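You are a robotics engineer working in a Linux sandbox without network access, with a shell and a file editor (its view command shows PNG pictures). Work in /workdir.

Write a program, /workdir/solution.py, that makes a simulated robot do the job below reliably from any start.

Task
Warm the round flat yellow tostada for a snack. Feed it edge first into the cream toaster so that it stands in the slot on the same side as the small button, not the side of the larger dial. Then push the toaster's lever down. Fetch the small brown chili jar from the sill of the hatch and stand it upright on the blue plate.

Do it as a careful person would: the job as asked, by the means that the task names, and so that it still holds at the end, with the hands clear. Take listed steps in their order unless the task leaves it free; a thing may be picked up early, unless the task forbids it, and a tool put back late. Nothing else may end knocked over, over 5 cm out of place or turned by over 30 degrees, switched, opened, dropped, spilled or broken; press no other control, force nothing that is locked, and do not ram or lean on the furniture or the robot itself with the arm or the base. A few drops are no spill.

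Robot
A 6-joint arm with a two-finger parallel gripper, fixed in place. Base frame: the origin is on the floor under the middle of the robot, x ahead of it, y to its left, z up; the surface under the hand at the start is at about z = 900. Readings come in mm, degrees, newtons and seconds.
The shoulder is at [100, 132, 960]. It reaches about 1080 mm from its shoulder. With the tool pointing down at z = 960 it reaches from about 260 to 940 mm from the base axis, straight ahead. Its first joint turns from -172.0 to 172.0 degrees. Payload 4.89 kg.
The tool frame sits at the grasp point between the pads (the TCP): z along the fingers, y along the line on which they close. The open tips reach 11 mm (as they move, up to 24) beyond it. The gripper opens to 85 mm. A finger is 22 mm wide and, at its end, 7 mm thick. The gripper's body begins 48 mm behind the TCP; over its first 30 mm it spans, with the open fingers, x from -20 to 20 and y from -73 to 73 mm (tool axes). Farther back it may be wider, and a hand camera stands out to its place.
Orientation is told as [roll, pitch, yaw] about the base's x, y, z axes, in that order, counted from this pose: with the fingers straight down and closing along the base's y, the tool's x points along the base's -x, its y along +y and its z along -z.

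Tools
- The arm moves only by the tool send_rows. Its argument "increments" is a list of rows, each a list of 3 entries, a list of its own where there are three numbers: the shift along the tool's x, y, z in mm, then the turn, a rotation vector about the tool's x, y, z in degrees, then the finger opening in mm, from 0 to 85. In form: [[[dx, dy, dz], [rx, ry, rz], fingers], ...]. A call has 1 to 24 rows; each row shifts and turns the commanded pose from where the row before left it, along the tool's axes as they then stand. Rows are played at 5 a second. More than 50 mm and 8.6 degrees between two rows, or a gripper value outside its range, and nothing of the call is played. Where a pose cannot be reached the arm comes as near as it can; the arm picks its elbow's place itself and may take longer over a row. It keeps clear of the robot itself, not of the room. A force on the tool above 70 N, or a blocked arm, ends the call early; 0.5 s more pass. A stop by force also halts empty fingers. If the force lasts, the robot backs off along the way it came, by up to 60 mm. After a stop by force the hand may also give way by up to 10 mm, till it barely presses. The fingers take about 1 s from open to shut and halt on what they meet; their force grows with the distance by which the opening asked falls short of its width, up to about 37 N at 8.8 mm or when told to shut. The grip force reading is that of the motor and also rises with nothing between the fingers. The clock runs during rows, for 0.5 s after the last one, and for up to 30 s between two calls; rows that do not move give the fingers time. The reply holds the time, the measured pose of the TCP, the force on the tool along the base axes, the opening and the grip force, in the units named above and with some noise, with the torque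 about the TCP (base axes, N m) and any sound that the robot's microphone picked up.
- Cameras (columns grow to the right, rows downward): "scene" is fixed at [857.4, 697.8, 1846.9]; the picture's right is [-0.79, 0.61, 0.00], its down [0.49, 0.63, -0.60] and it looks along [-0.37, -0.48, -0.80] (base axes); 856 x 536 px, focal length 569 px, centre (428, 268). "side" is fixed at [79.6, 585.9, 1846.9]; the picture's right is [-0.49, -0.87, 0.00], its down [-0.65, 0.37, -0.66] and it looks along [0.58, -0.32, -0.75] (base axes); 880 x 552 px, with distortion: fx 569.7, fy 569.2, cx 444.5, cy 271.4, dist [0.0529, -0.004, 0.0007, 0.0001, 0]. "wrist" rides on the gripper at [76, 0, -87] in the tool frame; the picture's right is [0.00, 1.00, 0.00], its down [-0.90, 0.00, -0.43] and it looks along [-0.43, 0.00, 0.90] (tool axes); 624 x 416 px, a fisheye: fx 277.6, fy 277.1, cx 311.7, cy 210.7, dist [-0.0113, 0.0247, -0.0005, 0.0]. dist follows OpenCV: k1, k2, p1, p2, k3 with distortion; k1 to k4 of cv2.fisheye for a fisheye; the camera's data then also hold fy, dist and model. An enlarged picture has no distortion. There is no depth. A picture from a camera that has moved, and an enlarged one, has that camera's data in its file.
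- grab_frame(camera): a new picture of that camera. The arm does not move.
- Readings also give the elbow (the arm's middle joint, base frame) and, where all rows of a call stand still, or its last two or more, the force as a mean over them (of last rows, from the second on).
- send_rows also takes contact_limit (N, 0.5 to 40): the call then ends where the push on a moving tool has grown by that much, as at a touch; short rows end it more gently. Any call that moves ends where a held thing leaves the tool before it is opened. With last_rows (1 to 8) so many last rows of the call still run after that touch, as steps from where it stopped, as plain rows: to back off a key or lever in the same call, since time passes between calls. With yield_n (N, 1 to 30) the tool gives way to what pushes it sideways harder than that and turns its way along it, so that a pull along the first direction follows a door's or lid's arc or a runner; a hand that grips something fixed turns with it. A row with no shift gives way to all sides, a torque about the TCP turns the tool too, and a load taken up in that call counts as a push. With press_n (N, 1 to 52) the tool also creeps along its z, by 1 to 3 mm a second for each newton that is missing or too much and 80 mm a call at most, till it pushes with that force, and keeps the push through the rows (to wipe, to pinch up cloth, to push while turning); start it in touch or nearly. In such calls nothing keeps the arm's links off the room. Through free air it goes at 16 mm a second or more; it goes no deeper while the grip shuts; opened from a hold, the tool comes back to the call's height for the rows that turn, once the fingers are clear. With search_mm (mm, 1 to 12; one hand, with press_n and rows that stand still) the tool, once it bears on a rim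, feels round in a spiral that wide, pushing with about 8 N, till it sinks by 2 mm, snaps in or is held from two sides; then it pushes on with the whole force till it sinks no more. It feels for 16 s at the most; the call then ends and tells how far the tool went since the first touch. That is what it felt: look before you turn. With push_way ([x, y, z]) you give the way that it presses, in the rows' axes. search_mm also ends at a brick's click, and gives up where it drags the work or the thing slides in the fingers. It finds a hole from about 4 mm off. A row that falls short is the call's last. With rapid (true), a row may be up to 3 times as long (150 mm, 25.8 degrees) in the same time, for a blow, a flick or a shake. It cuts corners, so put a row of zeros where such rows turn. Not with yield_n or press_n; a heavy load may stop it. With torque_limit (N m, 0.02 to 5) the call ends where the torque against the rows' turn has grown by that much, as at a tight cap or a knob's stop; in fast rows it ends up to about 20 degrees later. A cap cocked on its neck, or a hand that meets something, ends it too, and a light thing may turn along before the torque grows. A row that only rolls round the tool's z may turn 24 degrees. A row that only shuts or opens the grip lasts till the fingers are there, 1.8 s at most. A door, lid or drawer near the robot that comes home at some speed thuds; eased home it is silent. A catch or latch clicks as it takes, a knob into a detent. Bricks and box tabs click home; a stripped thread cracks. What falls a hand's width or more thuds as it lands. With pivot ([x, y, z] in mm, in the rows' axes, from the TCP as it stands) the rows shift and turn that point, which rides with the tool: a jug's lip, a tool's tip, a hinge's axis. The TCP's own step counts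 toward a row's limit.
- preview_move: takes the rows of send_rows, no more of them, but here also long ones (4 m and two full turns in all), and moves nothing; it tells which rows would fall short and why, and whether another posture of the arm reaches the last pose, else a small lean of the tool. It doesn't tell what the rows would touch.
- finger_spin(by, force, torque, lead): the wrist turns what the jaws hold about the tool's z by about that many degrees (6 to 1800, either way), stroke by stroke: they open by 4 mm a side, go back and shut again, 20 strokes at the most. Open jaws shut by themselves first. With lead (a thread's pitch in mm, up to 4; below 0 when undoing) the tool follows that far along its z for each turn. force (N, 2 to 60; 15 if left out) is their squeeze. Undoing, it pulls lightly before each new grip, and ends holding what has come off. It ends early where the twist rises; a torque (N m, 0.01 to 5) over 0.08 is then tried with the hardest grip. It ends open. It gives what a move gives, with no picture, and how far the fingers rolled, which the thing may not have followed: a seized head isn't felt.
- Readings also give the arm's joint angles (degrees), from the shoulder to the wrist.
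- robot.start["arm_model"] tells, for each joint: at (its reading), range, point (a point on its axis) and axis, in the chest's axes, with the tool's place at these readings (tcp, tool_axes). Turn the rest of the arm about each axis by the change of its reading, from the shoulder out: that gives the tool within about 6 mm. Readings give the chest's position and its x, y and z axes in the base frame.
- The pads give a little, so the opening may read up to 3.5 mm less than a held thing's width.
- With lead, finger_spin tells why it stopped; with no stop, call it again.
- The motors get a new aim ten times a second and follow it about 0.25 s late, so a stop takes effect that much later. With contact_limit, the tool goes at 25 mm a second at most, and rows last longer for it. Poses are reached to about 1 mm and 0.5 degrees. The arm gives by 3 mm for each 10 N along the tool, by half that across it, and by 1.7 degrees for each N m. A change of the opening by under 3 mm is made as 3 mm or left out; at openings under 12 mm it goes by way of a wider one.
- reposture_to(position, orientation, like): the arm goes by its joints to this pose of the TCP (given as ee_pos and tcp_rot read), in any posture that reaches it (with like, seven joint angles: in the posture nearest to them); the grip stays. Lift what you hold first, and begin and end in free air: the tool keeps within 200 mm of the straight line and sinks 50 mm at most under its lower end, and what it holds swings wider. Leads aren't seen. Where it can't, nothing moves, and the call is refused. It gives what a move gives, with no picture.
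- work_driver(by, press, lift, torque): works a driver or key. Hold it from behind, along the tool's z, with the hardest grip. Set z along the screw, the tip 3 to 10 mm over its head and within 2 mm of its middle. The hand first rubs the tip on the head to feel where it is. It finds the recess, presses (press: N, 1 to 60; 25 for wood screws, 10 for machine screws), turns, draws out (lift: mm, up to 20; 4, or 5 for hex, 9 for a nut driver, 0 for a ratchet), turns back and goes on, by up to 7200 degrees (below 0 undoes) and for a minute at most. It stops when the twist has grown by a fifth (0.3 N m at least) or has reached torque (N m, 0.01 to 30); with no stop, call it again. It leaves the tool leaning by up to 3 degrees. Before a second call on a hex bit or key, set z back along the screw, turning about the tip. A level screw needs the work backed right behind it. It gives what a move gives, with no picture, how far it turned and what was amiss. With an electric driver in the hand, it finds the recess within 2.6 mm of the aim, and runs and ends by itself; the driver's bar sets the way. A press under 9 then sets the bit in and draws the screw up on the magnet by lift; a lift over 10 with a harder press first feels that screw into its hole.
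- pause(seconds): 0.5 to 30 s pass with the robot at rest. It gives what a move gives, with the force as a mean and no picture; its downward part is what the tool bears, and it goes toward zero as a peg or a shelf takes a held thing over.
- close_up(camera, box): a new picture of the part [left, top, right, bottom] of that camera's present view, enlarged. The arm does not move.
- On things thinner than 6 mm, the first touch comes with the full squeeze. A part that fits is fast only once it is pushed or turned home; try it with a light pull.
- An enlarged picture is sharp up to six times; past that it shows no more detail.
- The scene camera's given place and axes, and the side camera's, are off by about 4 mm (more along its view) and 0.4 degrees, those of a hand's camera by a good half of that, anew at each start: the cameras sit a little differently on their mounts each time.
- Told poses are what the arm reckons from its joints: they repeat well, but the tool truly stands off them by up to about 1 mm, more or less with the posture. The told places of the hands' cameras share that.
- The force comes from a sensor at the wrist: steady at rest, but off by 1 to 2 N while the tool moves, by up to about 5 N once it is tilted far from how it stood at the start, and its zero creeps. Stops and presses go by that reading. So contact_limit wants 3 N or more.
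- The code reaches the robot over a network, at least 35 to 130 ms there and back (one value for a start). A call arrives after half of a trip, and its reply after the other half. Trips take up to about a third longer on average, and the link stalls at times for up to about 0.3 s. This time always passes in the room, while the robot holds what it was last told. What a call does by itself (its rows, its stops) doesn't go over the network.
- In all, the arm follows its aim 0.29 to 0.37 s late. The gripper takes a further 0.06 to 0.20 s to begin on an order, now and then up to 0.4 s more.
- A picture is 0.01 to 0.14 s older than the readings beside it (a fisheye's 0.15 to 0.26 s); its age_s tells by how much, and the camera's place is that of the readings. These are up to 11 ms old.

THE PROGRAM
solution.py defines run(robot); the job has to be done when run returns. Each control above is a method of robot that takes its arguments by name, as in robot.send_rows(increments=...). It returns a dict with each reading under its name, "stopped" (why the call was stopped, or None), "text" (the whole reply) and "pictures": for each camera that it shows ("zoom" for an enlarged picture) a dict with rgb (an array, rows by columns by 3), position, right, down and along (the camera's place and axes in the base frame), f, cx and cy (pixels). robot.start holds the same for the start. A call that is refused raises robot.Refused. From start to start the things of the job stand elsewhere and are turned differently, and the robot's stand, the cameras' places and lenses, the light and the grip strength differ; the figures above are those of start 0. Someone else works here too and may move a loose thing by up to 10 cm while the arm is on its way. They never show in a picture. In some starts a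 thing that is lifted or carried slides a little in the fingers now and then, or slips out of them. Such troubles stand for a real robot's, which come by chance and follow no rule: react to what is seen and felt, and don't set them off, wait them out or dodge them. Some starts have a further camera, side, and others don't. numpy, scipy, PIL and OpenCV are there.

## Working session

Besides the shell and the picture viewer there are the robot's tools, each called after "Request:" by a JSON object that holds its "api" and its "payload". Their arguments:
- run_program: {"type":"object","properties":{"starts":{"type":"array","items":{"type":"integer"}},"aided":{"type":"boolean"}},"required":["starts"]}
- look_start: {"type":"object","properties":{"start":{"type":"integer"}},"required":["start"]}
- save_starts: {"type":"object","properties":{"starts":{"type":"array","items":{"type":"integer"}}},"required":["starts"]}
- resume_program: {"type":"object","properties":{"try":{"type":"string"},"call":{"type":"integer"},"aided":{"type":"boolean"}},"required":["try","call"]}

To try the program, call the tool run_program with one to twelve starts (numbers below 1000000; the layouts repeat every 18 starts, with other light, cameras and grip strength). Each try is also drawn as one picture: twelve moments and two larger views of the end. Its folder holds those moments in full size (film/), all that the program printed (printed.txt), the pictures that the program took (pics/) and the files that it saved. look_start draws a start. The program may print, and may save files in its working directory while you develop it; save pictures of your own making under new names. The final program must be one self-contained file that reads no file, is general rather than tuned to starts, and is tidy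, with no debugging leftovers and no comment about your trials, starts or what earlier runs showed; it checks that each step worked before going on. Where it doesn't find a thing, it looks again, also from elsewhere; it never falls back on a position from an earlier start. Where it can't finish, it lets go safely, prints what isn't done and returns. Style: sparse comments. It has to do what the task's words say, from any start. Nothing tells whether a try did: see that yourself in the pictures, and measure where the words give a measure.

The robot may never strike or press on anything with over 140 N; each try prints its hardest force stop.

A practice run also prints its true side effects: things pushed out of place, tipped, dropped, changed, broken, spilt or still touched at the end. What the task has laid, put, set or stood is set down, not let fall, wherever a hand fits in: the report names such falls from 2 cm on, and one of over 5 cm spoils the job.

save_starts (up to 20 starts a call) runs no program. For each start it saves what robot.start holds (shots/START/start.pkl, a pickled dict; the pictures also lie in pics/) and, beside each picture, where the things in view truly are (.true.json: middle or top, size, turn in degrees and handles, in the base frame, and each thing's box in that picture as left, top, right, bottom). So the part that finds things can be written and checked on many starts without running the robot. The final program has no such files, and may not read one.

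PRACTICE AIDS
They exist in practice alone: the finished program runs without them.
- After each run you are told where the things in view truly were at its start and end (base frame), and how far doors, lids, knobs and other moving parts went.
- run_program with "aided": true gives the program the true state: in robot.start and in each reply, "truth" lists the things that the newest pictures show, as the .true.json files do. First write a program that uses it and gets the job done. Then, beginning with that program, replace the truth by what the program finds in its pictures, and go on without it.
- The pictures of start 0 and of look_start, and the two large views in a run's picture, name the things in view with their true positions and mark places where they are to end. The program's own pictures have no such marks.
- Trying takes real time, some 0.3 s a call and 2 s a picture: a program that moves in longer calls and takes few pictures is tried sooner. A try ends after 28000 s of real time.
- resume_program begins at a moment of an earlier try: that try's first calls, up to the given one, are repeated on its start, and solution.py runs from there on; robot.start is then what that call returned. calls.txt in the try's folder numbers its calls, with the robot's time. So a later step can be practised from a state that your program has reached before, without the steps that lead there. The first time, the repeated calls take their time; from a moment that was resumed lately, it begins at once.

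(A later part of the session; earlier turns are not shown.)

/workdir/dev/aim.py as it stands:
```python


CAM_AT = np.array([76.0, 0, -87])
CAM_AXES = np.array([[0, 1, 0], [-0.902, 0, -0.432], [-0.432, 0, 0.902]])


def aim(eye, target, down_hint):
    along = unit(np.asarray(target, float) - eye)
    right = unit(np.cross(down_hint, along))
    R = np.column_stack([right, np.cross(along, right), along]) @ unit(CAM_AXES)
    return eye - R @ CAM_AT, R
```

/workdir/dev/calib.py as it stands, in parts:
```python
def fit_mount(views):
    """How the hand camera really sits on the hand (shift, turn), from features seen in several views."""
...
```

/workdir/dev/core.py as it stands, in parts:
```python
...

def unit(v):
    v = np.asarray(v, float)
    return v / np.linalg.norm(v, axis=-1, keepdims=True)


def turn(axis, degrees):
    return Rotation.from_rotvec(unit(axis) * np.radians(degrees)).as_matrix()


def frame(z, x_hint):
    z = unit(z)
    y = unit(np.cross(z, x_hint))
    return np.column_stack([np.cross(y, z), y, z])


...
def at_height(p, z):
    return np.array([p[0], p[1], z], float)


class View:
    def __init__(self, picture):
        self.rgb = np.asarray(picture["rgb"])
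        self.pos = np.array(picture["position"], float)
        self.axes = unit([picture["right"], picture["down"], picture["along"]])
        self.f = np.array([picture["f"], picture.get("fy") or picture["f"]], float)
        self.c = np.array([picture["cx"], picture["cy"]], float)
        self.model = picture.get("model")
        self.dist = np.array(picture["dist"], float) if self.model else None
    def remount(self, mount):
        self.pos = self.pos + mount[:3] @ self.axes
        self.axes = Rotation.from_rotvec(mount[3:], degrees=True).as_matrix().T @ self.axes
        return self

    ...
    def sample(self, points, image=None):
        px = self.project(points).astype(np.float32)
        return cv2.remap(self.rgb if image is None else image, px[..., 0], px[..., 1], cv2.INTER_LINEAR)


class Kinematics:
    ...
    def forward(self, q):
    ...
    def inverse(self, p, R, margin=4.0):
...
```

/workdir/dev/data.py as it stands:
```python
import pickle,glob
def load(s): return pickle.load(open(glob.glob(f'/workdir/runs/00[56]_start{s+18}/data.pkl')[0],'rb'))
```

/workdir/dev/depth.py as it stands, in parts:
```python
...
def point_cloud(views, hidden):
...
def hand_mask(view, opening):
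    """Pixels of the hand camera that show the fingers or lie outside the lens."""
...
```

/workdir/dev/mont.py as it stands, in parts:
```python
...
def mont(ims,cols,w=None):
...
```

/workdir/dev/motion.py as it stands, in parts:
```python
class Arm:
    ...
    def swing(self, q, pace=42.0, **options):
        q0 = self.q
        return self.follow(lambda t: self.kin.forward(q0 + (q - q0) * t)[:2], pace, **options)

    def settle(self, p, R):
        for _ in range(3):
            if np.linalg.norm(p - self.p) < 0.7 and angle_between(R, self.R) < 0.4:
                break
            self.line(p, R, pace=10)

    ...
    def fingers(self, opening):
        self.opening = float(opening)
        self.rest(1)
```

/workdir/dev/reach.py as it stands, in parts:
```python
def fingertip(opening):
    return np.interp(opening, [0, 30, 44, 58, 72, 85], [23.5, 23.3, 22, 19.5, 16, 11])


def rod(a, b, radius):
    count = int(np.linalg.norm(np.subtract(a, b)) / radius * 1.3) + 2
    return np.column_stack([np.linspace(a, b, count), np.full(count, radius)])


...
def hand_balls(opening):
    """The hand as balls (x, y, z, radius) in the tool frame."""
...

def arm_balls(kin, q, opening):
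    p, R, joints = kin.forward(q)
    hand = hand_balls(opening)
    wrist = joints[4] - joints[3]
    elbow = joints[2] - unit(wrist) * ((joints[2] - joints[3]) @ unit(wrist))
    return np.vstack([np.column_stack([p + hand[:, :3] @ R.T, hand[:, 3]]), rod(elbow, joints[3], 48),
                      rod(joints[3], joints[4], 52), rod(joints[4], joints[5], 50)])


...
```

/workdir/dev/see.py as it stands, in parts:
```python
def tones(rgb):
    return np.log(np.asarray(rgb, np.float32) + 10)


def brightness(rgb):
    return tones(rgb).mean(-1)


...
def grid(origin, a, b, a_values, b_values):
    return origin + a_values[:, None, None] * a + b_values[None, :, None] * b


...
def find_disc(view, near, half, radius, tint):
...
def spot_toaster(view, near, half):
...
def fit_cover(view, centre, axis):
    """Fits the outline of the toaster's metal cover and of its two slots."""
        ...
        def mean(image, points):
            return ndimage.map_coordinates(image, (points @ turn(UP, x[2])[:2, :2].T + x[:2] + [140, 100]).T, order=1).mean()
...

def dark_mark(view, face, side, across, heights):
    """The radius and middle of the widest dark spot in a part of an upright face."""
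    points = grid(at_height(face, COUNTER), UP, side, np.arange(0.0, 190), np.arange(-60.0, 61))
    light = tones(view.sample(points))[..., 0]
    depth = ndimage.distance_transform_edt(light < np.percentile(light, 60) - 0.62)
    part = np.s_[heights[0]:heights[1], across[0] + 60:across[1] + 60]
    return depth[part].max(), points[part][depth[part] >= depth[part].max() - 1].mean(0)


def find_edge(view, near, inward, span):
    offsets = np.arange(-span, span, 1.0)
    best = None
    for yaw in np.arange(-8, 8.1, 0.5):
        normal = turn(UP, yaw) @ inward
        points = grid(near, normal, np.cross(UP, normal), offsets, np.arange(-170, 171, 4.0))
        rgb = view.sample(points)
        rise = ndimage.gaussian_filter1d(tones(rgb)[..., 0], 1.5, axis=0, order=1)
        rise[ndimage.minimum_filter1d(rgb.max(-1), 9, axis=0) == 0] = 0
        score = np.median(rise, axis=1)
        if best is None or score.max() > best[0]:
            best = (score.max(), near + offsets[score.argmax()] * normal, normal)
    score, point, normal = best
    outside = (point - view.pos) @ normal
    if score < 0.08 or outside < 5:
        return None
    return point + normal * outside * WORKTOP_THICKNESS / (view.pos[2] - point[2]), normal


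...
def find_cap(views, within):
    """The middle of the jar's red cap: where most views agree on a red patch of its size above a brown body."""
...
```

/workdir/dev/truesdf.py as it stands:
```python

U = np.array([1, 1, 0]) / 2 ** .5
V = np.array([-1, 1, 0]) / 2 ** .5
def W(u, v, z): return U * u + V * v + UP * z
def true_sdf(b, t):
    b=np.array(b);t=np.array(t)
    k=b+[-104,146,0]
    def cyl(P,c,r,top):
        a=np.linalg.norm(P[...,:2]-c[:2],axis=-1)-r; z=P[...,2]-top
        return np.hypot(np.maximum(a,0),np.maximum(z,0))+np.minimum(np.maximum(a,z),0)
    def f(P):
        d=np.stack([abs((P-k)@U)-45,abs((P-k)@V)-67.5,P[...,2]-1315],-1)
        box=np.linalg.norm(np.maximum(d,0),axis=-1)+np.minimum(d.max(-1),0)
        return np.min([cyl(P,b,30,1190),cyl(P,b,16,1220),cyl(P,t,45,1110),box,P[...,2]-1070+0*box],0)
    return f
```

```bash
cd /workdir; cat > dev/head.py <<'E'
"""Toasts the tostada and stands the chili jar on the blue plate. Millimetres, degrees and newtons; base frame."""
import functools
import itertools

import cv2
import numpy as np
from scipy import ndimage, optimize, spatial
from scipy.spatial.transform import Rotation

AHEAD, LEFT, UP = np.eye(3)
TOOL_DOWN = np.diag([-1.0, 1.0, -1.0])
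CAM_AT = np.array([76.0, 0, -87])
CAM_AXES = np.array([[0, 1, 0], [-0.9018, 0, -0.4321], [-0.4321, 0, 0.9018]])

COUNTER, WORKTOP_THICKNESS = 900.0, 35.0
TOSTADA_RADIUS, TOSTADA_THICKNESS = 58.0, 5.0
PLATE_RADIUS, PLATE_HEIGHT, PLATE_FLOOR = 110.0, 24.0, 5.0
JAR_RADIUS, JAR_HEIGHT, CAP_HEIGHT = 23.0, 75.0, 16.0
TOASTER_HEIGHT, TOASTER_FACE, COVER = 190.0, 133.0, (91.0, 52.0)
SLOT_OFFSET, SLOT_DEPTH = 28.0, 70.0
LEVER_OUT, LEVER_DROP, LEVER_TRAVEL = 149.0, 27.0, 76.0


class Failed(Exception):
    pass
E
python - <<'E'
s=open('/workdir/dev/core.py').read()
i=s.index('def unit')
open('/workdir/dev/geom.py','w').write('\n\n'+s[i:])
s=open('/workdir/dev/aim.py').read()
i=s.index('def aim')
open('/workdir/dev/aim.py','w').write('\n\n'+s[i:].rstrip().replace('unit(CAM_AXES)','CAM_AXES').replace('down_hint):\n','down_hint):\n    """The tool pose that puts the hand camera at eye, looking at target."""\n',1)+'\n')
s=open('/workdir/dev/reach.py').read()
i=s.index('def arm_balls')
s=s[:i]+'''def arm_balls(kin, q, tool_balls):
    p, R, joints = kin.forward(q)
    across = unit(joints[4] - joints[3])
    elbow = joints[2] - across * ((joints[2] - joints[3]) @ across)
    links = np.vstack([np.linspace(elbow, joints[3], 9), np.linspace(joints[3], joints[4], 4), joints[5:]])
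    return np.vstack([np.column_stack([p + tool_balls[:, :3] @ R.T, tool_balls[:, 3]]),
                      np.column_stack([links, np.full(len(links), 52)])])


def raised(q, degrees):
    """The posture swung up at the shoulder, which works even with the arm stretched out."""
    return q - [0, degrees, 0, 0, 0, 0]


def spare(distance, balls):
    return (distance(balls[..., :3]) - balls[..., 3]).min(-1)


def box(centre, axis, half):
    def distance(points):
        outside = abs((points - centre) @ np.column_stack([axis, np.cross(UP, axis), UP])) - half
        return np.linalg.norm(np.maximum(outside, 0), axis=-1) + np.minimum(outside.max(-1), 0)
    return distance


class Sill:
    """Height map of the sill around the jar, without the jar."""
    CELL, CELLS = 4.0, 160

    def __init__(self, cloud, cap):
        self.level = cap[2] - JAR_HEIGHT
        self.corner = at_height(cap - self.CELL * (self.CELLS - 1) / 2, self.level - 20)
        jar = (np.linalg.norm((cloud - cap)[:, :2], axis=1) < JAR_RADIUS + 13) & (cloud[:, 2] < cap[2] + 14)
        inside = (abs(cloud - cap)[:, :2].max(1) < self.CELL * (self.CELLS / 2 - 1)) & (abs(cloud[:, 2] - self.level - 140) < 150)
        cloud = cloud[inside & ~jar]
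        crowd = spatial.cKDTree(cloud).query(cloud, [12])[0][:, 0]
        self.points = cloud[crowd < 7]
        self.heights = np.zeros((self.CELLS, self.CELLS))
        np.maximum.at(self.heights, self.cells(self.points), self.points[:, 2])
        self.heights = ndimage.median_filter(self.heights, 3)
        flat = ndimage.binary_opening(abs(self.heights - self.level) < 9, iterations=2)
        if flat.sum() < 200:
            raise Failed("the sill is not seen under the jar")
        self.surface = cv2.fillConvexPoly(np.zeros(flat.shape, np.uint8), cv2.convexHull(np.argwhere(flat)[:, ::-1]), 1)

    def cells(self, points):
        return tuple(np.round((points - self.corner)[..., :2] / self.CELL).astype(int).T)

    def solid(self, heights):
        levels = self.corner[2] + self.CELL * np.arange(90)
        filled = levels <= heights[..., None]
        field = (ndimage.distance_transform_edt(~filled) - ndimage.distance_transform_edt(filled)) * self.CELL

        def distance(points):
            return ndimage.map_coordinates(field, np.moveaxis((points - self.corner) / self.CELL, -1, 0), order=1, cval=200)
        return distance

    def ground(self):
        return np.where(self.heights > self.level + 12, self.heights, self.surface * self.level)

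    def bottles(self, cap):
        """Tall things with a narrow top near the jar: (middle of the top, footprint)."""
        labels, count = ndimage.label(self.heights > cap[2] + 20)
        for label in range(1, count + 1):
            points = self.points[labels[self.cells(self.points)] == label]
            if len(points) < 200:
                continue
            crown = points[points[:, 2] > np.percentile(points[:, 2], 95) - 12]
            top = at_height(np.percentile(crown, [8, 92], axis=0).mean(0), np.median(crown[:, 2]))
            spread = np.percentile(np.linalg.norm((points - top)[:, :2], axis=1), 95)
            if spread < 45 and np.linalg.norm((top - cap)[:2]) < 170 and top[2] < self.level + 220:
                offsets = np.indices(labels.shape) - np.reshape(self.cells(top), (2, 1, 1))
                yield top, np.hypot(*offsets) * self.CELL < 43


class Pinches:
    """All reachable level pinches of an upright cylinder, with the space that the arm sweeps on the way."""

    def __init__(self, kin, top, bite, opening, play, steepest):
        outward = unit(at_height(top - kin.base, 0))
        self.postures, self.balls, self.handicap = [], [], []
        for lean, bearing, flip, depth in itertools.product(range(0, steepest + 1, 5), range(-90, 91, 6), (1, -1), (0, 8)):
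            heading = turn(UP, bearing) @ outward
            R = frame(leaning(heading, lean), flip * (heading + UP))
            covered = min(9 / max(abs(R[2, 0]), 0.1), (19 - depth) / -R[2, 2])
            q = kin.inverse(top - (bite - covered) * UP - depth * R[:, 2], R)
            if q is None or q[2] < 10 or abs(q[4] - 90) > 65:
                continue
            drift = 0.18 * (bite + 5) * abs(R[:, 1] @ outward)
            swept = Rotation.from_rotvec(np.outer([0, 2, 5, 9], turn(UP, q[0]) @ -LEFT), degrees=True).as_matrix()
            balls = arm_balls(kin, q, hand_balls(opening))
            centres = kin.base + (balls[:, :3] - kin.base) @ swept.swapaxes(1, 2)
            self.postures.append(q)
            self.balls.append(np.column_stack([centres.reshape(-1, 3), np.tile(balls[:, 3], 4)]).astype(np.float32))
            self.handicap.append(0.08 * lean + 0.2 * depth + 0.3 * max(22 - q[2], 0) + 2 * max(8 - play + drift, 0)
                                 + abs(q[5]) / 200)
        if not self.postures:
            raise Failed("out of reach")
        self.balls = np.array(self.balls)

    def best(self, room):
        k = np.argmax(np.minimum(room, 22) - self.handicap)
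        return self.postures[k], room[k]
'''
open('/workdir/dev/reach.py','w').write(s)
s=open('/workdir/dev/geom.py').read()
s=s.replace('''class View:''','''def leaning(heading, degrees):
    """Straight down, tipped toward a level heading."""
    return np.sin(np.radians(degrees)) * heading - np.cos(np.radians(degrees)) * UP


class View:''')
open('/workdir/dev/geom.py','w').write(s)
s=open('/workdir/dev/see.py').read()
s=s.replace("np.arange(-8, 8.1, 0.5)","np.arange(-30, 30.1, 0.5)")
open('/workdir/dev/see.py','w').write(s)
E
cat > dev/job.py <<'E'


class Toaster:
    def __init__(self, centre, axis):
        self.centre, self.axis, self.side = centre, axis, np.cross(UP, axis)
        self.lever = self.at(-LEVER_OUT, 0, -LEVER_DROP)
        self.slot_side = None

    def at(self, along, across, up):
        return self.centre + along * self.axis + across * self.side + up * UP


class Job:
    def __init__(self, robot):
        self.robot = robot
        self.arm = Arm(robot)
        self.kin = self.arm.kin
        self.mount = np.zeros(6)
        self.solids = {}
        self.load = np.zeros((0, 4))
        self.views = []
        self.toaster = self.edge = self.tostada = self.plate = self.cap = self.jar_grasp = None
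        self.set_aside = None

    # Moving

    def distance(self, points):
        return np.min([solid(points) for solid in self.solids.values()] + [points[..., 2] - COUNTER + 200], axis=0)

    def room(self, postures):
        tool = np.vstack([hand_balls(round(self.arm.gap)), self.load])
        return spare(self.distance, np.vstack([arm_balls(self.kin, q, tool) for q in postures]))

    def posture(self, p, R):
        q = self.kin.inverse(p, R)
        if q is None:
            raise Failed("a pose is out of reach")
        return q

    def must(self, done):
        if not done:
            raise Failed(self.arm.reply["stopped"])

    def go(self, goal, pace=42.0):
        """Moves by the joints, by way of raised postures where the direct way lacks room."""
        start = self.arm.q
        enough = min(30, self.room([start]), self.room([goal])) - 3
        best = (-np.inf, None)
        for first, last in ((0, 0), (8, 0), (0, 8), (8, 8), (16, 16), (28, 28)):
            legs = list(itertools.pairwise([start, raised(start, first), raised(goal, last), goal]))
            legs = [(a, b) for a, b in legs if np.any(a != b)]
            room = min([self.room(np.linspace(a, b, 20)) for a, b in legs], default=enough)
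            best = max(best, (room, legs), key=lambda b: b[0])
            if room >= enough:
                break
        for _, q in best[1]:
            self.must(self.arm.swing(q, pace))

    def line(self, p, R=None, pace=42.0):
        self.must(self.arm.line(p, R, pace))

    def touch_down(self, depth, R=None, limit=3):
        """Lowers the tool until it meets something; False if it met nothing."""
        met = not self.arm.line(self.arm.p - depth * UP, R, pace=3, contact_limit=limit)
        if met and "force" not in self.arm.reply["stopped"]:
            self.must(False)
        return met

    def holds(self):
        return len(self.load) > 0 and self.arm.gap > 2.5 and self.arm.reply["gripper_force"] > 5

    def grip(self, widths, load):
        self.arm.fingers(0)
        if not widths[0] < self.arm.gap < widths[1]:
            self.arm.fingers(min(widths[1] + 20, 85))
            raise Failed("the fingers did not close on it")
        self.load = load

    def release(self, opening):
        self.arm.fingers(opening)
        self.load = np.zeros((0, 4))

    def withdraw(self):
        """Sets down whatever is held and takes the hand up and clear."""
        arm = self.arm
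        arm.rest(4)
        if self.holds():
            arm.line(at_height(arm.p, COUNTER + 25), pace=5, contact_limit=4)
            self.release(min(arm.gap + 22, 85))
        self.load = np.zeros((0, 4))
        if arm.R[2, 2] > -0.2:
            arm.line(arm.p - 60 * arm.R[:, 2], pace=20)
        while arm.p[2] < COUNTER + 380 and arm.q[1] > -30 and arm.swing(raised(arm.q, 12), pace=30):
            pass

    # Looking

    def look(self):
        self.arm.rest(1)
        return View(self.robot.grab_frame(camera="wrist")["pictures"]["wrist"]).remount(self.mount)

    def look_from(self, eye, target, down_hint):
        for twist in (0, -30, 30, -60, 60):
            q = self.kin.inverse(*aim(eye, target, turn(UP, twist) @ down_hint))
            if q is not None:
                self.go(q)
                return self.look()
        raise Failed("a viewpoint is out of reach")

    def look_out(self, bearing, eye_reach, target_reach, twist):
        outward = turn(UP, bearing) @ AHEAD
        return self.look_from(at_height(self.kin.base + eye_reach * outward, COUNTER + 600),
                              at_height(self.kin.base + target_reach * outward, COUNTER), turn(UP, twist) @ outward)

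    def fixed_views(self):
        names = [name for name in self.robot.start["pictures"] if name != "wrist"]
        return [View(self.robot.grab_frame(camera=name)["pictures"][name]) for name in names]

    def look_round(self):
        views = [View(self.robot.start["pictures"]["wrist"])]
        views += [self.look_out(*station) for station in
                  ((-12, 420, 640, 90), (0, 320, 680, 0), (14, 480, 560, -90), (-4, 640, 600, -150),
                   (30, 620, 850, -150), (52, 620, 850, -150))]
        self.mount = fit_mount(views)
        self.views = [view.remount(self.mount) for view in views]

    def search(self, find, name):
        """Applies find to the pictures at hand, then to new ones from around the robot."""
        for bearing in (None, 0, 25, -25, 50, -50, 75):
            if bearing is not None:
                self.views = self.views[-6:] + [self.look_out(bearing - 8, 380, 680, 0), self.look_out(bearing + 8, 600, 780, -150)]
            found = find(self.views)
            if found is not None:
                return found
        raise Failed(f"{name} is not seen")

    def search_disc(self, radius, height, tint, name):
        def agreed(views):
            middle = at_height(self.kin.base + 550 * AHEAD, COUNTER + height)
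            found = [disc for view in views if (disc := find_disc(view, middle, 600, radius, tint)) is not None]
            groups = [[other for other in found if np.linalg.norm(other - disc) < 15] for disc in found[::-1]]
            return next((np.mean(group, axis=0) for group in groups if len(group) > 1), None)
        return self.search(agreed, name)

    def search_tostada(self):
        self.tostada = self.search_disc(TOSTADA_RADIUS, TOSTADA_THICKNESS, yellowness, "the tostada")

    def search_plate(self):
        self.plate = self.search_disc(PLATE_RADIUS, PLATE_HEIGHT, blueness, "the blue plate")

    # The toaster

    def look_at_slots(self, toaster):
        return self.look_from(toaster.at(-190, 0, 220), toaster.centre, toaster.axis)

    def look_at_controls(self, toaster):
        return self.look_from(toaster.at(-350, 0, 110), toaster.at(-120, 0, -110), toaster.axis)

    def study_toaster(self):
        def spot(views):
            middle = at_height(self.kin.base + 600 * AHEAD, COUNTER + TOASTER_HEIGHT)
            score, centre, axis = max((spot_toaster(view, middle, 600) for view in views), key=lambda s: s[0])
            return Toaster(centre, axis * np.sign(axis @ (centre - self.kin.base))) if score > 1.5 else None

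        toaster = self.search(spot, "the toaster")
        score, centre, axis = fit_cover(self.look_at_slots(toaster), toaster.centre, toaster.axis)
        if score < 0.4:
            raise Failed("the toaster's slots are not seen")
        toaster = Toaster(centre, axis)
        self.solids["toaster"] = box(toaster.at(-10, 0, -95), axis, (150, 85, 95))
        view = self.look_at_controls(toaster)
        left, right = (mark_radius(view, toaster, sign) for sign in (1, -1))
        if min(left, right) < 3 or max(left, right) < 1.3 * min(left, right):
            raise Failed("the button and the dial cannot be told apart")
        toaster.slot_side = 1 if left < right else -1
        self.toaster = toaster

    def push_lever(self):
        arm, toaster = self.arm, self.toaster
        R = frame(leaning(toaster.axis, 25), -toaster.axis)
        touch = toaster.lever - toaster.axis - fingertip(0) * R[:, 2] + 5 * UP
        arm.opening = 0.0
        self.go(self.posture(touch + 40 * UP - 10 * toaster.axis, R))
        self.line(touch + 12 * UP, R)
        arm.settle(touch + 12 * UP, R)
        bottom = touch - LEVER_TRAVEL * UP
        for _ in range(3):
            arm.line(bottom - 8 * UP, R, pace=5, contact_limit=15)
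            if arm.p[2] < bottom[2] + 1.5:
                break
        self.line(at_height(bottom, arm.p[2] + 25) - 12 * toaster.axis, R, pace=15)
        self.line(touch - 70 * toaster.axis + 30 * UP, R)
        if not lever_is_down(self.look_at_controls(toaster), toaster):
            raise Failed("the lever did not stay down")

    # The tostada

    def study_edge(self):
        inward = self.toaster.axis
        for back in (240, 330, 420):
            eye = at_height(self.tostada - back * inward, COUNTER + 330)
            view = self.look_from(eye, at_height(eye + 200 * inward, COUNTER), inward)
            self.edge = find_edge(view, at_height(self.tostada - back / 2 * inward, COUNTER), inward, back / 2)
            if self.edge is not None:
                point, inward = self.edge
                self.solids["counter"] = box(at_height(point + 1000 * inward, 0), inward, (1000, 2000, COUNTER + PLATE_HEIGHT))
                return
        raise Failed("the counter's edge is not seen")

    def side_grasp(self, centre):
        """A level tool orientation that reaches a tostada at the edge, well away from the wrist's dead point."""
        for skew, flip in itertools.product((12, 0, 20, -12, 28), (1, -1)):
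            z = turn(UP, skew) @ self.edge[1]
            R = frame(z, flip * np.cross(UP, z))
            postures = [self.kin.inverse(centre + offset, R) for offset in (-45 * z, -130 * z, 110 * UP - 130 * z, 110 * UP + 40 * z)]
            if all(q is not None and abs(q[4] - 90) < 70 for q in postures):
                return R
        return None

    def overhang_spot(self):
        point, inward = self.edge
        nearest = self.tostada + ((point - self.tostada) @ inward + 14) * inward
        for shift in sorted(range(-240, 241, 20), key=abs):
            spot = nearest + shift * np.cross(UP, inward)
            from_plate = np.linalg.norm((np.linspace(self.tostada, spot) - self.plate)[:, :2], axis=1)
            clear = from_plate.min() > min(from_plate[0] - 3, PLATE_RADIUS + TOSTADA_RADIUS + 5)
            if clear and np.linalg.norm((spot - self.kin.base)[:2]) > 340 and self.side_grasp(spot) is not None:
                return spot
        raise Failed("no part of the counter's edge is in reach")

    def slide_to_edge(self):
        """Draws the tostada along with the fingertips until it juts out over the edge."""
        arm, inward = self.arm, self.edge[1]
        R = frame(leaning(inward, 22), -inward)
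        tcp_from_tip = 4 * UP - fingertip(0) * R[:, 2]
        arm.opening = 0.0
        spot = self.overhang_spot()
        self.go(self.posture(self.tostada + 18 * inward + tcp_from_tip + 120 * UP, R))
        for _ in range(16):
            seen = find_disc(self.look(), self.tostada, 130, TOSTADA_RADIUS, yellowness)
            if seen is None:
                self.line(arm.p + 150 * UP - 40 * inward, R)
                seen = find_disc(self.look(), self.tostada, 200, TOSTADA_RADIUS, yellowness)
            if seen is None:
                raise Failed("the tostada is no longer seen")
            if np.linalg.norm(seen - self.tostada) > 40:
                self.tostada = seen
                spot = self.overhang_spot()
            self.tostada = seen
            way = spot - seen
            if abs(way @ inward) < 3.5 and np.linalg.norm(way) < 25:
                return
            hover = seen + 18 * inward + tcp_from_tip + 45 * UP
            if np.linalg.norm(hover - arm.p) > 30:
                self.line(hover, R)
                continue
            self.line(hover - 35 * UP, R, pace=20)
            if not self.touch_down(22, R):
                raise Failed("the tostada is not felt")
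            self.must(arm.line(arm.p + way * min(1, 90 / np.linalg.norm(way)), R, pace=4.5,
                               press_n=5, push_way=(R.T @ -UP).tolist()))
            self.tostada = at_height(arm.p - tcp_from_tip - 18 * inward, seen[2])
            self.line(arm.p + 45 * UP, R, pace=25)
        raise Failed("the tostada does not follow the fingers")

    def pick_tostada(self):
        arm, (point, inward) = self.arm, self.edge
        centre = self.tostada - 2 * UP
        R = self.side_grasp(centre)
        if R is None:
            raise Failed("the tostada cannot be reached from the side")
        z = R[:, 2]
        short = ((centre - point) @ inward + 7 + 11 * abs(R[:, 0] @ inward)) / (z @ inward)
        pinch = centre - (short + fingertip(0)) * z
        self.line(arm.p + 60 * UP - 60 * inward)
        arm.opening = 26.0
        self.go(self.posture(centre - 130 * z + 110 * UP, R))
        self.line(pinch - 55 * z, R)
        arm.settle(pinch - 55 * z, R)
        self.must(arm.line(pinch, R, pace=5, contact_limit=5))
        arm.settle(pinch, R)
        self.grip((2.5, 9), rod((0, 0, 45), (0, 0, 55), TOSTADA_RADIUS))
        self.line(pinch + 18 * UP, R, pace=8)
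        self.line(pinch + 110 * UP + 85 * z, R, pace=25)
        return np.array([0, 0, short + fingertip(0)])

    def feed_tostada(self, held):
        arm, toaster = self.arm, self.toaster
        slot = toaster.at(-2, toaster.slot_side * SLOT_OFFSET, 0)
        over = slot + (TOSTADA_RADIUS + 30) * UP
        ways = [frame(leaning(toaster.axis, 22), flip * toaster.axis) for flip in (1, -1)]
        ways = [(q, R) for R in ways if (q := self.kin.inverse(over - 290 * toaster.axis - R @ held, R)) is not None]
        if not ways:
            raise Failed("the slot is out of reach")
        q, R = min(ways, key=lambda way: abs(way[0] - arm.q).max())
        self.go(q, pace=35)
        self.look()
        self.line(over - R @ held, R, pace=35)
        arm.settle(over - R @ held, R)
        self.look()
        seated = slot + (TOSTADA_RADIUS - SLOT_DEPTH + 1) * UP - R @ held
        self.touch_down(arm.p[2] - seated[2], R, limit=4)
        if not self.holds() or arm.p[2] > seated[2] + 20:
            raise Failed("the tostada does not go into the slot")
        self.release(20)
        self.line(arm.p - 75 * R[:, 2], R, pace=15)

    def load_toaster(self):
        if self.toaster is None:
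            self.study_toaster()
        elif in_slot(self.look_at_slots(self.toaster), self.toaster):
            return
        self.search_tostada()
        self.search_plate()
        if self.edge is None:
            self.study_edge()
        self.slide_to_edge()
        self.feed_tostada(self.pick_tostada())
        if not in_slot(self.look_at_slots(self.toaster), self.toaster):
            raise Failed("the tostada is not seen in its slot")

    # The jar

    def survey_sill(self):
        """Finds the jar's cap and maps what stands around it."""
        def on_sill(point):
            return 120 < point[2] - COUNTER < 450 and np.linalg.norm((point - self.kin.base)[:2]) < 1100

        if self.cap is None:
            self.cap = self.search(lambda views: find_cap(views + self.fixed_views(), on_sill), "the jar")
        outward = unit(at_height(self.cap - self.kin.base, 0))
        reach = min((self.cap - self.kin.base) @ outward - 130, 730)
        self.arm.opening = 68.0
        views = []
        for out, across in ((-70, -50), (0, -80), (0, 0), (0, 80), (-70, 50)):
            eye = at_height(self.kin.base + (reach + out) * outward + across * np.cross(UP, outward), self.cap[2] + 375)
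            views.append(self.look_from(eye, eye + 0.2 * outward - UP, turn(UP, -32) @ -outward))
        near, self.cap = self.cap, None
        middle = find_cap(views, lambda point: on_sill(point) and np.linalg.norm(point - near) < 170)
        if middle is None:
            raise Failed("the jar is not seen from above")
        self.cap = middle + CAP_HEIGHT / 2 * UP
        sill = Sill(point_cloud(views, hand_mask(views[0], 68)), self.cap)
        self.solids["sill"] = sill.solid(sill.ground())
        return sill

    def jar_pinches(self):
        return Pinches(self.kin, self.cap, 34, 68, 34 - JAR_RADIUS, 55)

    def make_room(self):
        """Plans the jar's grasp; a bottle that stands in its way is set aside first."""
        for last in (False, True):
            sill = self.survey_sill()
            pinches = self.jar_pinches()
            self.jar_grasp, room = pinches.best(spare(self.distance, pinches.balls))
            move = None if last or room > 9 or self.set_aside else plan_aside(sill, self.cap, pinches)
            if move is None or move[0] < room + 5:
                return
            self.move_bottle(*move[1:])

    def move_bottle(self, top, shift, others):
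        arm = self.arm
        pinches = Pinches(self.kin, top, 22, 64, 16, 35)
        room = np.minimum(spare(others, pinches.balls), spare(others, pinches.balls + [*shift, 0]))
        for k, q in enumerate(pinches.postures):
            p, R, _ = self.kin.forward(q)
            there = self.kin.inverse(p + shift + 6 * UP, R)
            if there is None or there[2] < 12 or self.kin.inverse(p + 6 * UP, R) is None:
                room[k] = -100
        q, room = pinches.best(room)
        if room < 5:
            return
        p, R, _ = self.kin.forward(q)
        self.solids["sill"] = others
        self.carry_low(q, p + shift)
        self.set_aside = (self.posture(p + shift, R), p)

    def carry_low(self, q, goal):
        """Takes what stands at posture q and sets it down at goal, just clear of the surface all the way."""
        arm = self.arm
        p, R, _ = self.kin.forward(q)
        arm.opening = 64.0
        self.go(raised(q, 7))
        self.must(arm.swing(raised(q, 2.5), pace=25))
        self.must(arm.swing(q, pace=5, contact_limit=5))
        self.grip((15, 45), rod((0, 0, 0), (0, 0, 1), 5))
        self.line(p + 5 * UP, R, pace=5)
        self.line(goal + 5 * UP, R, pace=10)
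        self.touch_down(9, R)
        self.release(64)
        self.must(arm.swing(raised(arm.q, 7), pace=25))

    def pick_jar(self):
        arm = self.arm
        arm.opening = 68.0
        q = self.jar_grasp
        self.go(raised(q, 11))
        self.must(arm.swing(raised(q, 6), pace=30))
        p, R, _ = self.kin.forward(q)
        view = self.look()
        self.must(arm.swing(raised(q, 3), pace=25))
        self.must(arm.swing(q, pace=5, contact_limit=5))
        upright = R.T @ UP
        foot = R.T @ (self.cap - JAR_HEIGHT * UP - p)
        self.grip((40, 50), rod(foot + 55 * upright, foot + 5 * upright, JAR_RADIUS + 3))
        self.must(arm.swing(raised(q, 2), pace=12))
        self.must(arm.swing(raised(q, 12), pace=30))
        return R, foot

    def place_jar(self, R, foot):
        arm = self.arm
        floor = at_height(self.plate, COUNTER + PLATE_FLOOR)
        options = []
        for yaw in range(0, 360, 10):
            turned = turn(UP, yaw) @ R
            p = floor - turned @ foot
            postures = [self.kin.inverse(p + offset, turned) for offset in (0 * UP, 40 * UP, 60 * UP - 170 * turned[:, 2])]
            if all(q is not None and abs(q[4] - 90) < 55 and q[2] < 140 for q in postures):
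                options.append((abs(postures[2] - arm.q).max() - 3 * min(self.room(postures[1:]), 15), postures[2], turned))
        if not options:
            raise Failed("the plate is out of reach")
        _, q, R = min(options, key=lambda option: option[0])
        self.go(q, pace=35)
        plate = find_disc(self.look(), self.plate, 150, PLATE_RADIUS, blueness)
        if plate is not None:
            self.plate = plate
        floor = at_height(self.plate, COUNTER + PLATE_FLOOR)
        self.line(floor + 32 * UP - R @ foot, R, pace=30)
        if not self.touch_down(45, R):
            raise Failed("the plate is not felt")
        self.release(68)
        self.line(arm.p + 50 * UP - 30 * R[:, 2], R, pace=20)
        self.go(q)
        self.look()

    def serve_jar(self):
        if self.jar_grasp is None:
            self.make_room()
        self.place_jar(*self.pick_jar())

    def tidy_up(self):
        if self.set_aside and np.linalg.norm(self.kin.forward(self.set_aside[0])[0] - self.set_aside[1]) > 42:
            self.carry_low(*self.set_aside)


def run(robot):
    job = Job(robot)
    job.look_round()
    job.load_toaster()
    job.make_room()
    job.push_lever()
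    job.serve_jar()
    job.tidy_up()
    job.withdraw()
E
cat >> dev/reach.py <<'E'


def plan_aside(sill, cap, pinches):
    """The least shift of a bottle that frees the jar: (room gained, bottle's top, shift, the other solids)."""
    best = (-np.inf, None)
    for top, footprint in sill.bottles(cap):
        ground = sill.ground()
        rest = np.where(footprint, sill.level, ground)
        others, bottle = sill.solid(rest), sill.solid(np.where(footprint, ground, 0))
        room = spare(others, pinches.balls)
        free = ndimage.distance_transform_edt(rest < sill.level + 12) * sill.CELL
        borne = ndimage.distance_transform_edt(sill.surface) * sill.CELL
        for length, bearing in itertools.product((38, 70, 100), range(0, 360, 15)):
            shift = length * turn(UP, bearing) @ AHEAD
            way = np.linspace(top, top + shift, 12)
            gaps = np.minimum(free[sill.cells(way)], np.linalg.norm((way - cap)[:, :2], axis=1) - JAR_RADIUS)
            if borne[sill.cells(way[-1])] < 32 or gaps.min() < min(gaps[0] - 1, 40):
                continue
            gained = pinches.best(np.minimum(room, spare(lambda points: bottle(points - shift), pinches.balls)))[1]
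            score = min(gained, 16) - 6 * (length > 40) - length / 50 + gained / 50
            best = max(best, (score, (gained, top, shift, others)), key=lambda b: b[0])
    return best[1]
E
python - <<'E'
s=open('/workdir/dev/see.py').read()
i=s.index('def dark_mark'); j=s.index('def find_edge')
s=s[:i]+'''def mark_radius(view, toaster, sign):
    """The radius of the dark control low on one half of the toaster's face."""
    points = grid(at_height(toaster.at(-TOASTER_FACE, 0, 0), COUNTER), UP, sign * toaster.side,
                  np.arange(0.0, 100), np.arange(-60.0, 61))
    light = tones(view.sample(points))[..., 0]
    return ndimage.distance_transform_edt(light < np.percentile(light, 60) - 0.7)[22:60, 75:110].max()


def lever_is_down(view, toaster):
    def light(drop):
        points = grid(toaster.lever - (drop + 5) * UP, toaster.axis, toaster.side, np.arange(-4.0, 5), np.r_[-13.0:-5, 6.0:14])
        return np.median(brightness(view.sample(points)))
    return light(LEVER_TRAVEL) < min(light(0), light(LEVER_TRAVEL / 2)) - 0.15


def in_slot(view, toaster):
    return True


'''+s[j:]
open('/workdir/dev/see.py','w').write(s)
E
cat > dev/dbg.py <<'E'


import pickle, time
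U = np.array([1, 1, 0]) / 2 ** .5
V = np.array([-1, 1, 0]) / 2 ** .5
TR = {}; LOG = []; PICS = []; STACK = []
def uv(d): return "(%.1f %.1f %.1f)" % (d @ U, d @ V, d[2])
def tc(n): return np.array(TR[n]["centre"]) if n in TR else np.full(3, np.nan)
_note = Arm.note
def note(self, reply):
    for t in reply.get("truth") or []: TR[t["name"]] = t
    r = _note(self, reply)
    LOG.append("  %s t=%.1f p=%s F=%s gap=%.1f/%.0f %s | %s %s %s" % (STACK[-1:], reply["time_s"], self.p, self.force, self.gap, reply["gripper_force"], (reply["stopped"] or "")[:60],
        *["%s/%s" % (tc(n), TR.get(n, {}).get("tilt")) for n in ("dry tostada", "chili jar", "vinegar bottle")]))
    return r
Arm.note = note
_look = Job.look
def look(self):
    self.arm.rest(1)
    r = self.robot.grab_frame(camera="wrist")
    for t in r.get("truth") or []: TR[t["name"]] = t
    PICS.append((list(STACK), r["pictures"]["wrist"], self.mount, self.arm.p, self.arm.R, dict(TR)))
    return View(r["pictures"]["wrist"]).remount(self.mount)
Job.look = look
def lev(): return np.array(TR["toaster lever"]["handles"][0]) if "toaster lever" in TR else np.full(3, np.nan)
SAY = {
 "look_round": lambda j, r: str(j.mount.round(1)),
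 "study_toaster": lambda j, r: "%s %.1f side %d" % (uv(j.toaster.lever - lev()), np.degrees(np.arctan2(*j.toaster.axis[1::-1])), j.toaster.slot_side),
 "study_edge": lambda j, r: "%.1f %.1f" % ((j.edge[0] - lev()) @ U, np.degrees(np.arctan2(*j.edge[1][1::-1]))),
 "slide_to_edge": lambda j, r: "%s u=%.0f" % (uv(j.tostada - tc("dry tostada")), (tc("dry tostada") - lev()) @ U),
 "pick_tostada": lambda j, r: "%s %s" % (r.round(), (j.arm.R.T @ (tc("dry tostada") - j.arm.p)).round()),
 "feed_tostada": lambda j, r: uv(tc("dry tostada") - lev()),
 "survey_sill": lambda j, r: uv(j.cap - tc("chili jar") - 37.5 * UP),
 "move_bottle": lambda j, r: str(tc("vinegar bottle")),
 "make_room": lambda j, r: "%s room %.0f" % (j.jar_grasp.round(), spare(j.distance, arm_balls(j.kin, j.jar_grasp, hand_balls(68)))),
 "push_lever": lambda j, r: "", "pick_jar": lambda j, r: "%.1f" % j.arm.gap,
 "place_jar": lambda j, r: uv(tc("chili jar") - tc("lunch plate")), "tidy_up": lambda j, r: "",
}
def wrap(name):
    f = getattr(Job, name)
    def g(self, *a, **k):
        STACK.append(name)
        try:
            r = f(self, *a, **k)
            s = "%s@%.0f %s" % (name, self.arm.reply["time_s"], SAY[name](self, r) if TR or name in ("look_round", "make_room") else "")
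            LOG.append(s)
            if VERBOSE: print(s, end="; ")
            return r
        except Failed as e:
            s = "!%s@%.0f %s" % (name, self.arm.reply["time_s"], e); LOG.append(s); print(s[:90], end="; "); raise
        finally:
            STACK.pop()
    setattr(Job, name, g)
for n in SAY: wrap(n)
_run = run
VERBOSE = True
def run(robot):
    try: _run(robot)
    finally:
        open("log.txt", "w").write("\n".join(LOG)); pickle.dump((robot.start, PICS), open("pics.pkl", "wb"))
E
cat > build.sh <<'E'
cd /workdir; cat dev/{head,geom,aim,motion,see,calib,reach,depth,job}.py > final.py
if [ "$1" = dbg ]; then cat final.py dev/dbg.py > solution.py; else cp final.py solution.py; fi
python -m pyflakes final.py 2>/dev/null; python -c "import ast;ast.parse(open('/workdir/solution.py').read())"
E
bash build.sh dbg
cat > /tmp/g.py <<'E'
import sys,time; sys.path.insert(0,'/workdir/dev')
from data import load
exec(open('/workdir/final.py').read()+open('/workdir/dev/truesdf.py').read())
M=np.load('/workdir/dev/mounts.npy')
D=load(0);kin=Kinematics(D['start'])
for st in ((-12, 420, 640, 90), (0, 320, 680, 0), (14, 480, 560, -90), (-4, 640, 600, -150),(30, 620, 850, -150), (52, 620, 850, -150)):
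    o=turn(UP,st[0])@AHEAD; p,R=aim(at_height(kin.base+st[1]*o,1500),at_height(kin.base+st[2]*o,900),turn(UP,st[3])@o); q=kin.inverse(p,R); print(p.round(),q if q is None else q.round())
for s in (7,13,14,2):
    D=load(s);T=D['T'];cap=at_height(T['chili jar']['centre'],1145); t=time.time()
    sill=Sill(np.load(f'/workdir/dev/cloud{s}.npy').astype(float),cap); d=sill.solid(sill.ground()); P=Pinches(kin,cap,34,68,11,55)
    q,room=P.best(spare(d,P.balls)); f=true_sdf(T['vinegar bottle']['centre'],T['yellow tin']['centre'])
    print(s,q.round(),round(room,1),'true',spare(f,arm_balls(kin,q,hand_balls(68))).round(1),round(time.time()-t,1),[(b[0]-T['vinegar bottle']['centre']).round(1) for b in sill.bottles(cap)])
    m=plan_aside(sill,cap,P); print(m and (m[0],(m[2]@U).round(),(m[2]@V).round()),round(time.time()-t,1))
E
python /tmp/g.py
```

```text
[ 515.  -65. 1396.] [-12.  -8.  69.  82. 116. -90.]
[ 464.    0. 1420.] [-21.  -4.  50.  52.  88. -21.]
[ 547.   90. 1390.] [-18.   8.  45.  44.  65.  54.]
[ 663.  -58. 1391.] [-26.  13.  43.  69.  72. 131.]
[ 618.  304. 1387.] [  5.   1.  72. 109.  61. 130.]
[ 464.  491. 1387.] [ 27.   1.  72. 109.  61. 130.]
7 [ 48.  53.  25. 105.  76. -27.] -13.9 true -19.3 0.9 [array([-2. ,  0.6, 74.6])]
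None 1.6
13 [ 33.  60.  22. 119.  53. -40.] -8.0 true -11.4 0.7 [array([-0.2,  0.6, 74.7])]
(np.float64(21.834466725099098), np.float64(-38.0), np.float64(0.0)) 1.5
14 [ 34.  15. 102. 165.  59. -25.] 22.2 true 24.4 1.1 [array([-0. ,  0.9, 75. ])]
(np.float64(22.15855219065541), np.float64(37.0), np.float64(-10.0)) 2.8
2 [28. 54. 23. 62. 37. 71.] 21.4 true 23.1 0.9 [array([ 1.9,  3.1, 72.4])]
(np.float64(23.95179714631048), np.float64(19.0), np.float64(33.0)) 1.9
```

```bash
cd /workdir; cat > /tmp/g.py <<'E'
import sys,time; sys.path.insert(0,'/workdir/dev')
from data import load; from mont import mont
exec(open('/workdir/final.py').read()+open('/workdir/dev/truesdf.py').read())
ims=[]
for s in (7,13,14,2):
    D=load(s);T=D['T'];cap=at_height(T['chili jar']['centre'],1145)
    sill=Sill(np.load(f'/workdir/dev/cloud{s}.npy').astype(float),cap)
    im=cv2.applyColorMap(np.clip((sill.ground()-1030)/310*255,0,255).astype(np.uint8),cv2.COLORMAP_TURBO)
    for top,fp in sill.bottles(cap): im[fp^ndimage.binary_erosion(fp)]=255
    ims.append(cv2.resize(im[::-1,::-1],None,fx=3,fy=3,interpolation=0))
cv2.imwrite('/workdir/dev/t.png',mont(ims,4,400))
E
python /tmp/g.py
```

```text
(no output)
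```

View /workdir/dev/t.png

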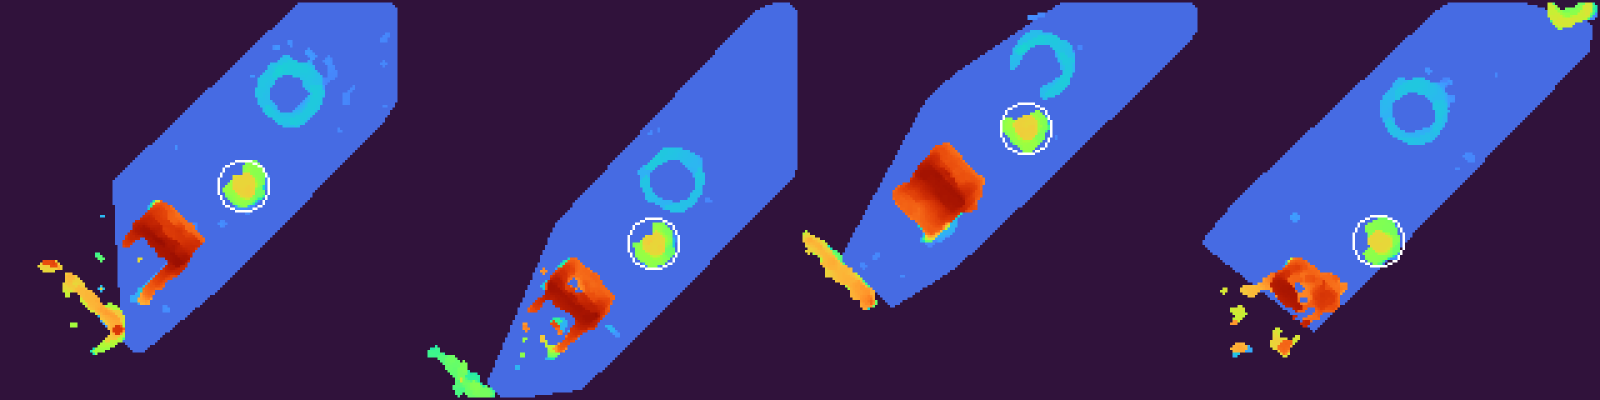

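```bash
cd /workdir; python - <<'E'
s=open('/workdir/dev/reach.py').read()
i=s.index('class Sill'); j=s.index('class Pinches')
s=s[:i]+'''class Sill:
    """Height map of the sill around the jar, without the jar."""
    CELL, CELLS = 4.0, 160

    def __init__(self, cloud, cap):
        self.level = cap[2] - JAR_HEIGHT
        self.corner = at_height(cap - self.CELL * (self.CELLS - 1) / 2, self.level - 20)
        jar = (np.linalg.norm((cloud - cap)[:, :2], axis=1) < JAR_RADIUS + 13) & (cloud[:, 2] < cap[2] + 14)
        near = abs(cloud - cap)[:, :2].max(1) < self.CELL * (self.CELLS / 2 - 1)
        cloud = cloud[near & ~jar & (abs(cloud[:, 2] - self.level - 150) < 165)]
        cloud = cloud[spatial.cKDTree(cloud).query(cloud, [12])[0][:, 0] < 7]
        heights = np.zeros((self.CELLS, self.CELLS))
        np.maximum.at(heights, self.cells(cloud), cloud[:, 2])
        heights = ndimage.median_filter(heights, 3)
        flat = ndimage.binary_opening(abs(heights - self.level) < 12, iterations=2)
        if flat.sum() < 200:
            raise Failed("the sill is not seen under the jar")
        self.surface = cv2.fillConvexPoly(np.zeros(flat.shape, np.uint8), cv2.convexHull(np.argwhere(flat)[:, ::-1]), 1)
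        self.heights = np.where(heights > self.level + 25, heights, self.surface * self.level)
        self.bottles = list(self.find_bottles(cloud, cap))
        for _, shape in self.bottles:
            self.heights = np.maximum(self.heights, shape)

    def cells(self, points):
        return tuple(np.round((points - self.corner)[..., :2] / self.CELL).astype(int).T)

    def find_bottles(self, cloud, cap):
        """Tall slim things near the jar: the middle of the top, and a height map completed all round."""
        labels, count = ndimage.label(self.heights > cap[2] + 15)
        for label in range(1, count + 1):
            points = cloud[(labels[self.cells(cloud)] == label) & (cloud[:, 2] > cap[2])]
            if len(points) < 200:
                continue
            crown = points[points[:, 2] > np.percentile(points[:, 2], 95) - 12]
            top = at_height(np.percentile(crown, [8, 92], axis=0).mean(0), np.median(crown[:, 2]))
            spread = np.percentile(np.linalg.norm((points - top)[:, :2], axis=1), 95)
            if spread < 40 and np.linalg.norm((top - cap)[:2]) < 170 and top[2] < self.level + 220:
                rings = np.hypot(*np.indices(labels.shape) - np.reshape(self.cells(top), (2, 1, 1))).round().astype(int)
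                profile = [np.percentile(self.heights[rings == ring], 70) for ring in range(11)]
                yield top, np.array(profile + [0])[np.minimum(rings, 11)]

    def solid(self, heights):
        filled = self.corner[2] + self.CELL * np.arange(95) <= heights[..., None]
        field = (ndimage.distance_transform_edt(~filled) - ndimage.distance_transform_edt(filled)) * self.CELL

        def distance(points):
            cells = np.moveaxis((points - self.corner) / self.CELL, -1, 0)
            return ndimage.map_coordinates(field, cells, order=1, cval=200)
        return distance


'''+s[j:]
s=s.replace('''    for top, footprint in sill.bottles(cap):
        ground = sill.ground()
        rest = np.where(footprint, sill.level, ground)
        others, bottle = sill.solid(rest), sill.solid(np.where(footprint, ground, 0))
''','''    for top, shape in sill.bottles:
        rest = np.where(shape > 0, sill.level, sill.heights)
        others, bottle = sill.solid(rest), sill.solid(shape)
''').replace("rest < sill.level + 12","rest <= sill.level")
open('/workdir/dev/reach.py','w').write(s)
s=open('/workdir/dev/job.py').read()
s=s.replace("sill.solid(sill.ground())","sill.solid(sill.heights)")
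open('/workdir/dev/job.py','w').write(s)
E
bash build.sh dbg
```

```text
(no output)
```

Request:
{"api": "run_program", "payload": {"starts": [7], "aided": true}}

```text
start 7: the program crashed; ended at 257 s after 146 calls; force stops 0; side effects: vinegar bottle o1 was pushed out of place; picture: runs/013_start7/film.png
truly, at the start (base frame, mm): dry tostada middle [622.0, -16.0, 902.0], turned -32.0 degrees; toaster lever middle [849.0, 100.0, 1026.0], slid to -0.0 (shut 0.0, open 76.0); chili jar middle [530.0, 817.0, 1107.0], turned 129.0 degrees; lunch plate middle [599.0, 286.0, 912.0], turned -25.0 degrees
truly, at the end (base frame, mm): dry tostada middle [854.0, 144.0, 1000.0], turned 47.0 degrees; toaster lever middle [849.0, 100.0, 951.0], slid to 75.5 (shut 0.0, open 76.0); chili jar middle [590.0, 858.0, 1107.0], turned 128.0 degrees; lunch plate middle [599.0, 286.0, 912.0], turned -25.0 degrees; black wooden block middle [451.0, 893.0, 1197.0], turned 135.0 degrees; vinegar bottle middle [555.0, 675.0, 1145.0], turned -45.0 degrees; yellow tin middle [700.0, 672.0, 1090.0], turned 135.0 degrees
truly, parts that move: toaster lever slides from 0 (shut) to 76 (open) mm: -0 at the start, -0 to 76 on the way, 75.5 at the end; toaster browning dial turns from 0 (shut) to 250 (open) degrees: 100 at the start, 100 to 100 on the way, 100 at the end; toaster cancel button slides from 0 (shut) to 2 (open) mm: -0 at the start, -0 to -0 on the way, -0 at the end; top school drawer slides from 0 (shut) to 400 (open) mm: 0 at the start, 0 to 0 on the way, 0 at the end; top baking drawer slides from 0 (shut) to 400 (open) mm: 0 at the start, 0 to 0 on the way, 0 at the end
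look_round@25 [ 1.4  2.1 -3.1 -0.2 -0.   0.2]; study_toaster@37 (-0.5 -2.7 0.0) 45.0 side 1; study_edge@41 -275.8 45.0; slide_to_edge@67 (-2.2 0.3 3.0) u=-259; pick_tostada@88 [ 0.  0. 48.] [-0. -0. 50.]; feed_tostada@111 (152.7 36.8 12.0); survey_sill@161 (0.6 -2.1 -3.2); move_bottle@193 [ 555.  675. 1145.]; survey_sill@210 (0.8 -2.2 -3.8); make_room@210 [ 46.  57.  18.  97.  70. 141.] room 0; push_lever@239 ; !pick_jar@257 the fingers did not close on it; Traceback (most recent call last):
  File "<frozen runpy>", line 203, in _run_module_as_main
  File "<frozen runpy>", line 88, in _run_code
  File "solution.py", line 1198, in run
    try: _run(robot)
         ~~~~^^^^^^^
  File "solution.py", line 1138, in run
    job.serve_jar()
    ~~~~~~~~~~~~~^^
  File "solution.py", line 1125, in serve_jar
    self.place_jar(*self.pick_jar())
                    ~~~~~~~~~~~~~^^
  File "solution.py", line 1184, in g
    r = f(self, *a, **k)
  File "solution.py", line 1091, in pick_jar
    self.grip((40, 50), rod(foot + 55 * upright, foot + 5 * upright, JAR_RADIUS + 3))
    ~~~~~~~~~^^^^^^^^^^^^^^^^^^^^^^^^^^^^^^^^^^^^^^^^^^^^^^^^^^^^^^^^^^^^^^^^^^^^^^^^
  File "solution.py", line 762, in grip
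    raise Failed("the fingers did not close on it")
<run_path>.Failed: the fingers did not close on it
```

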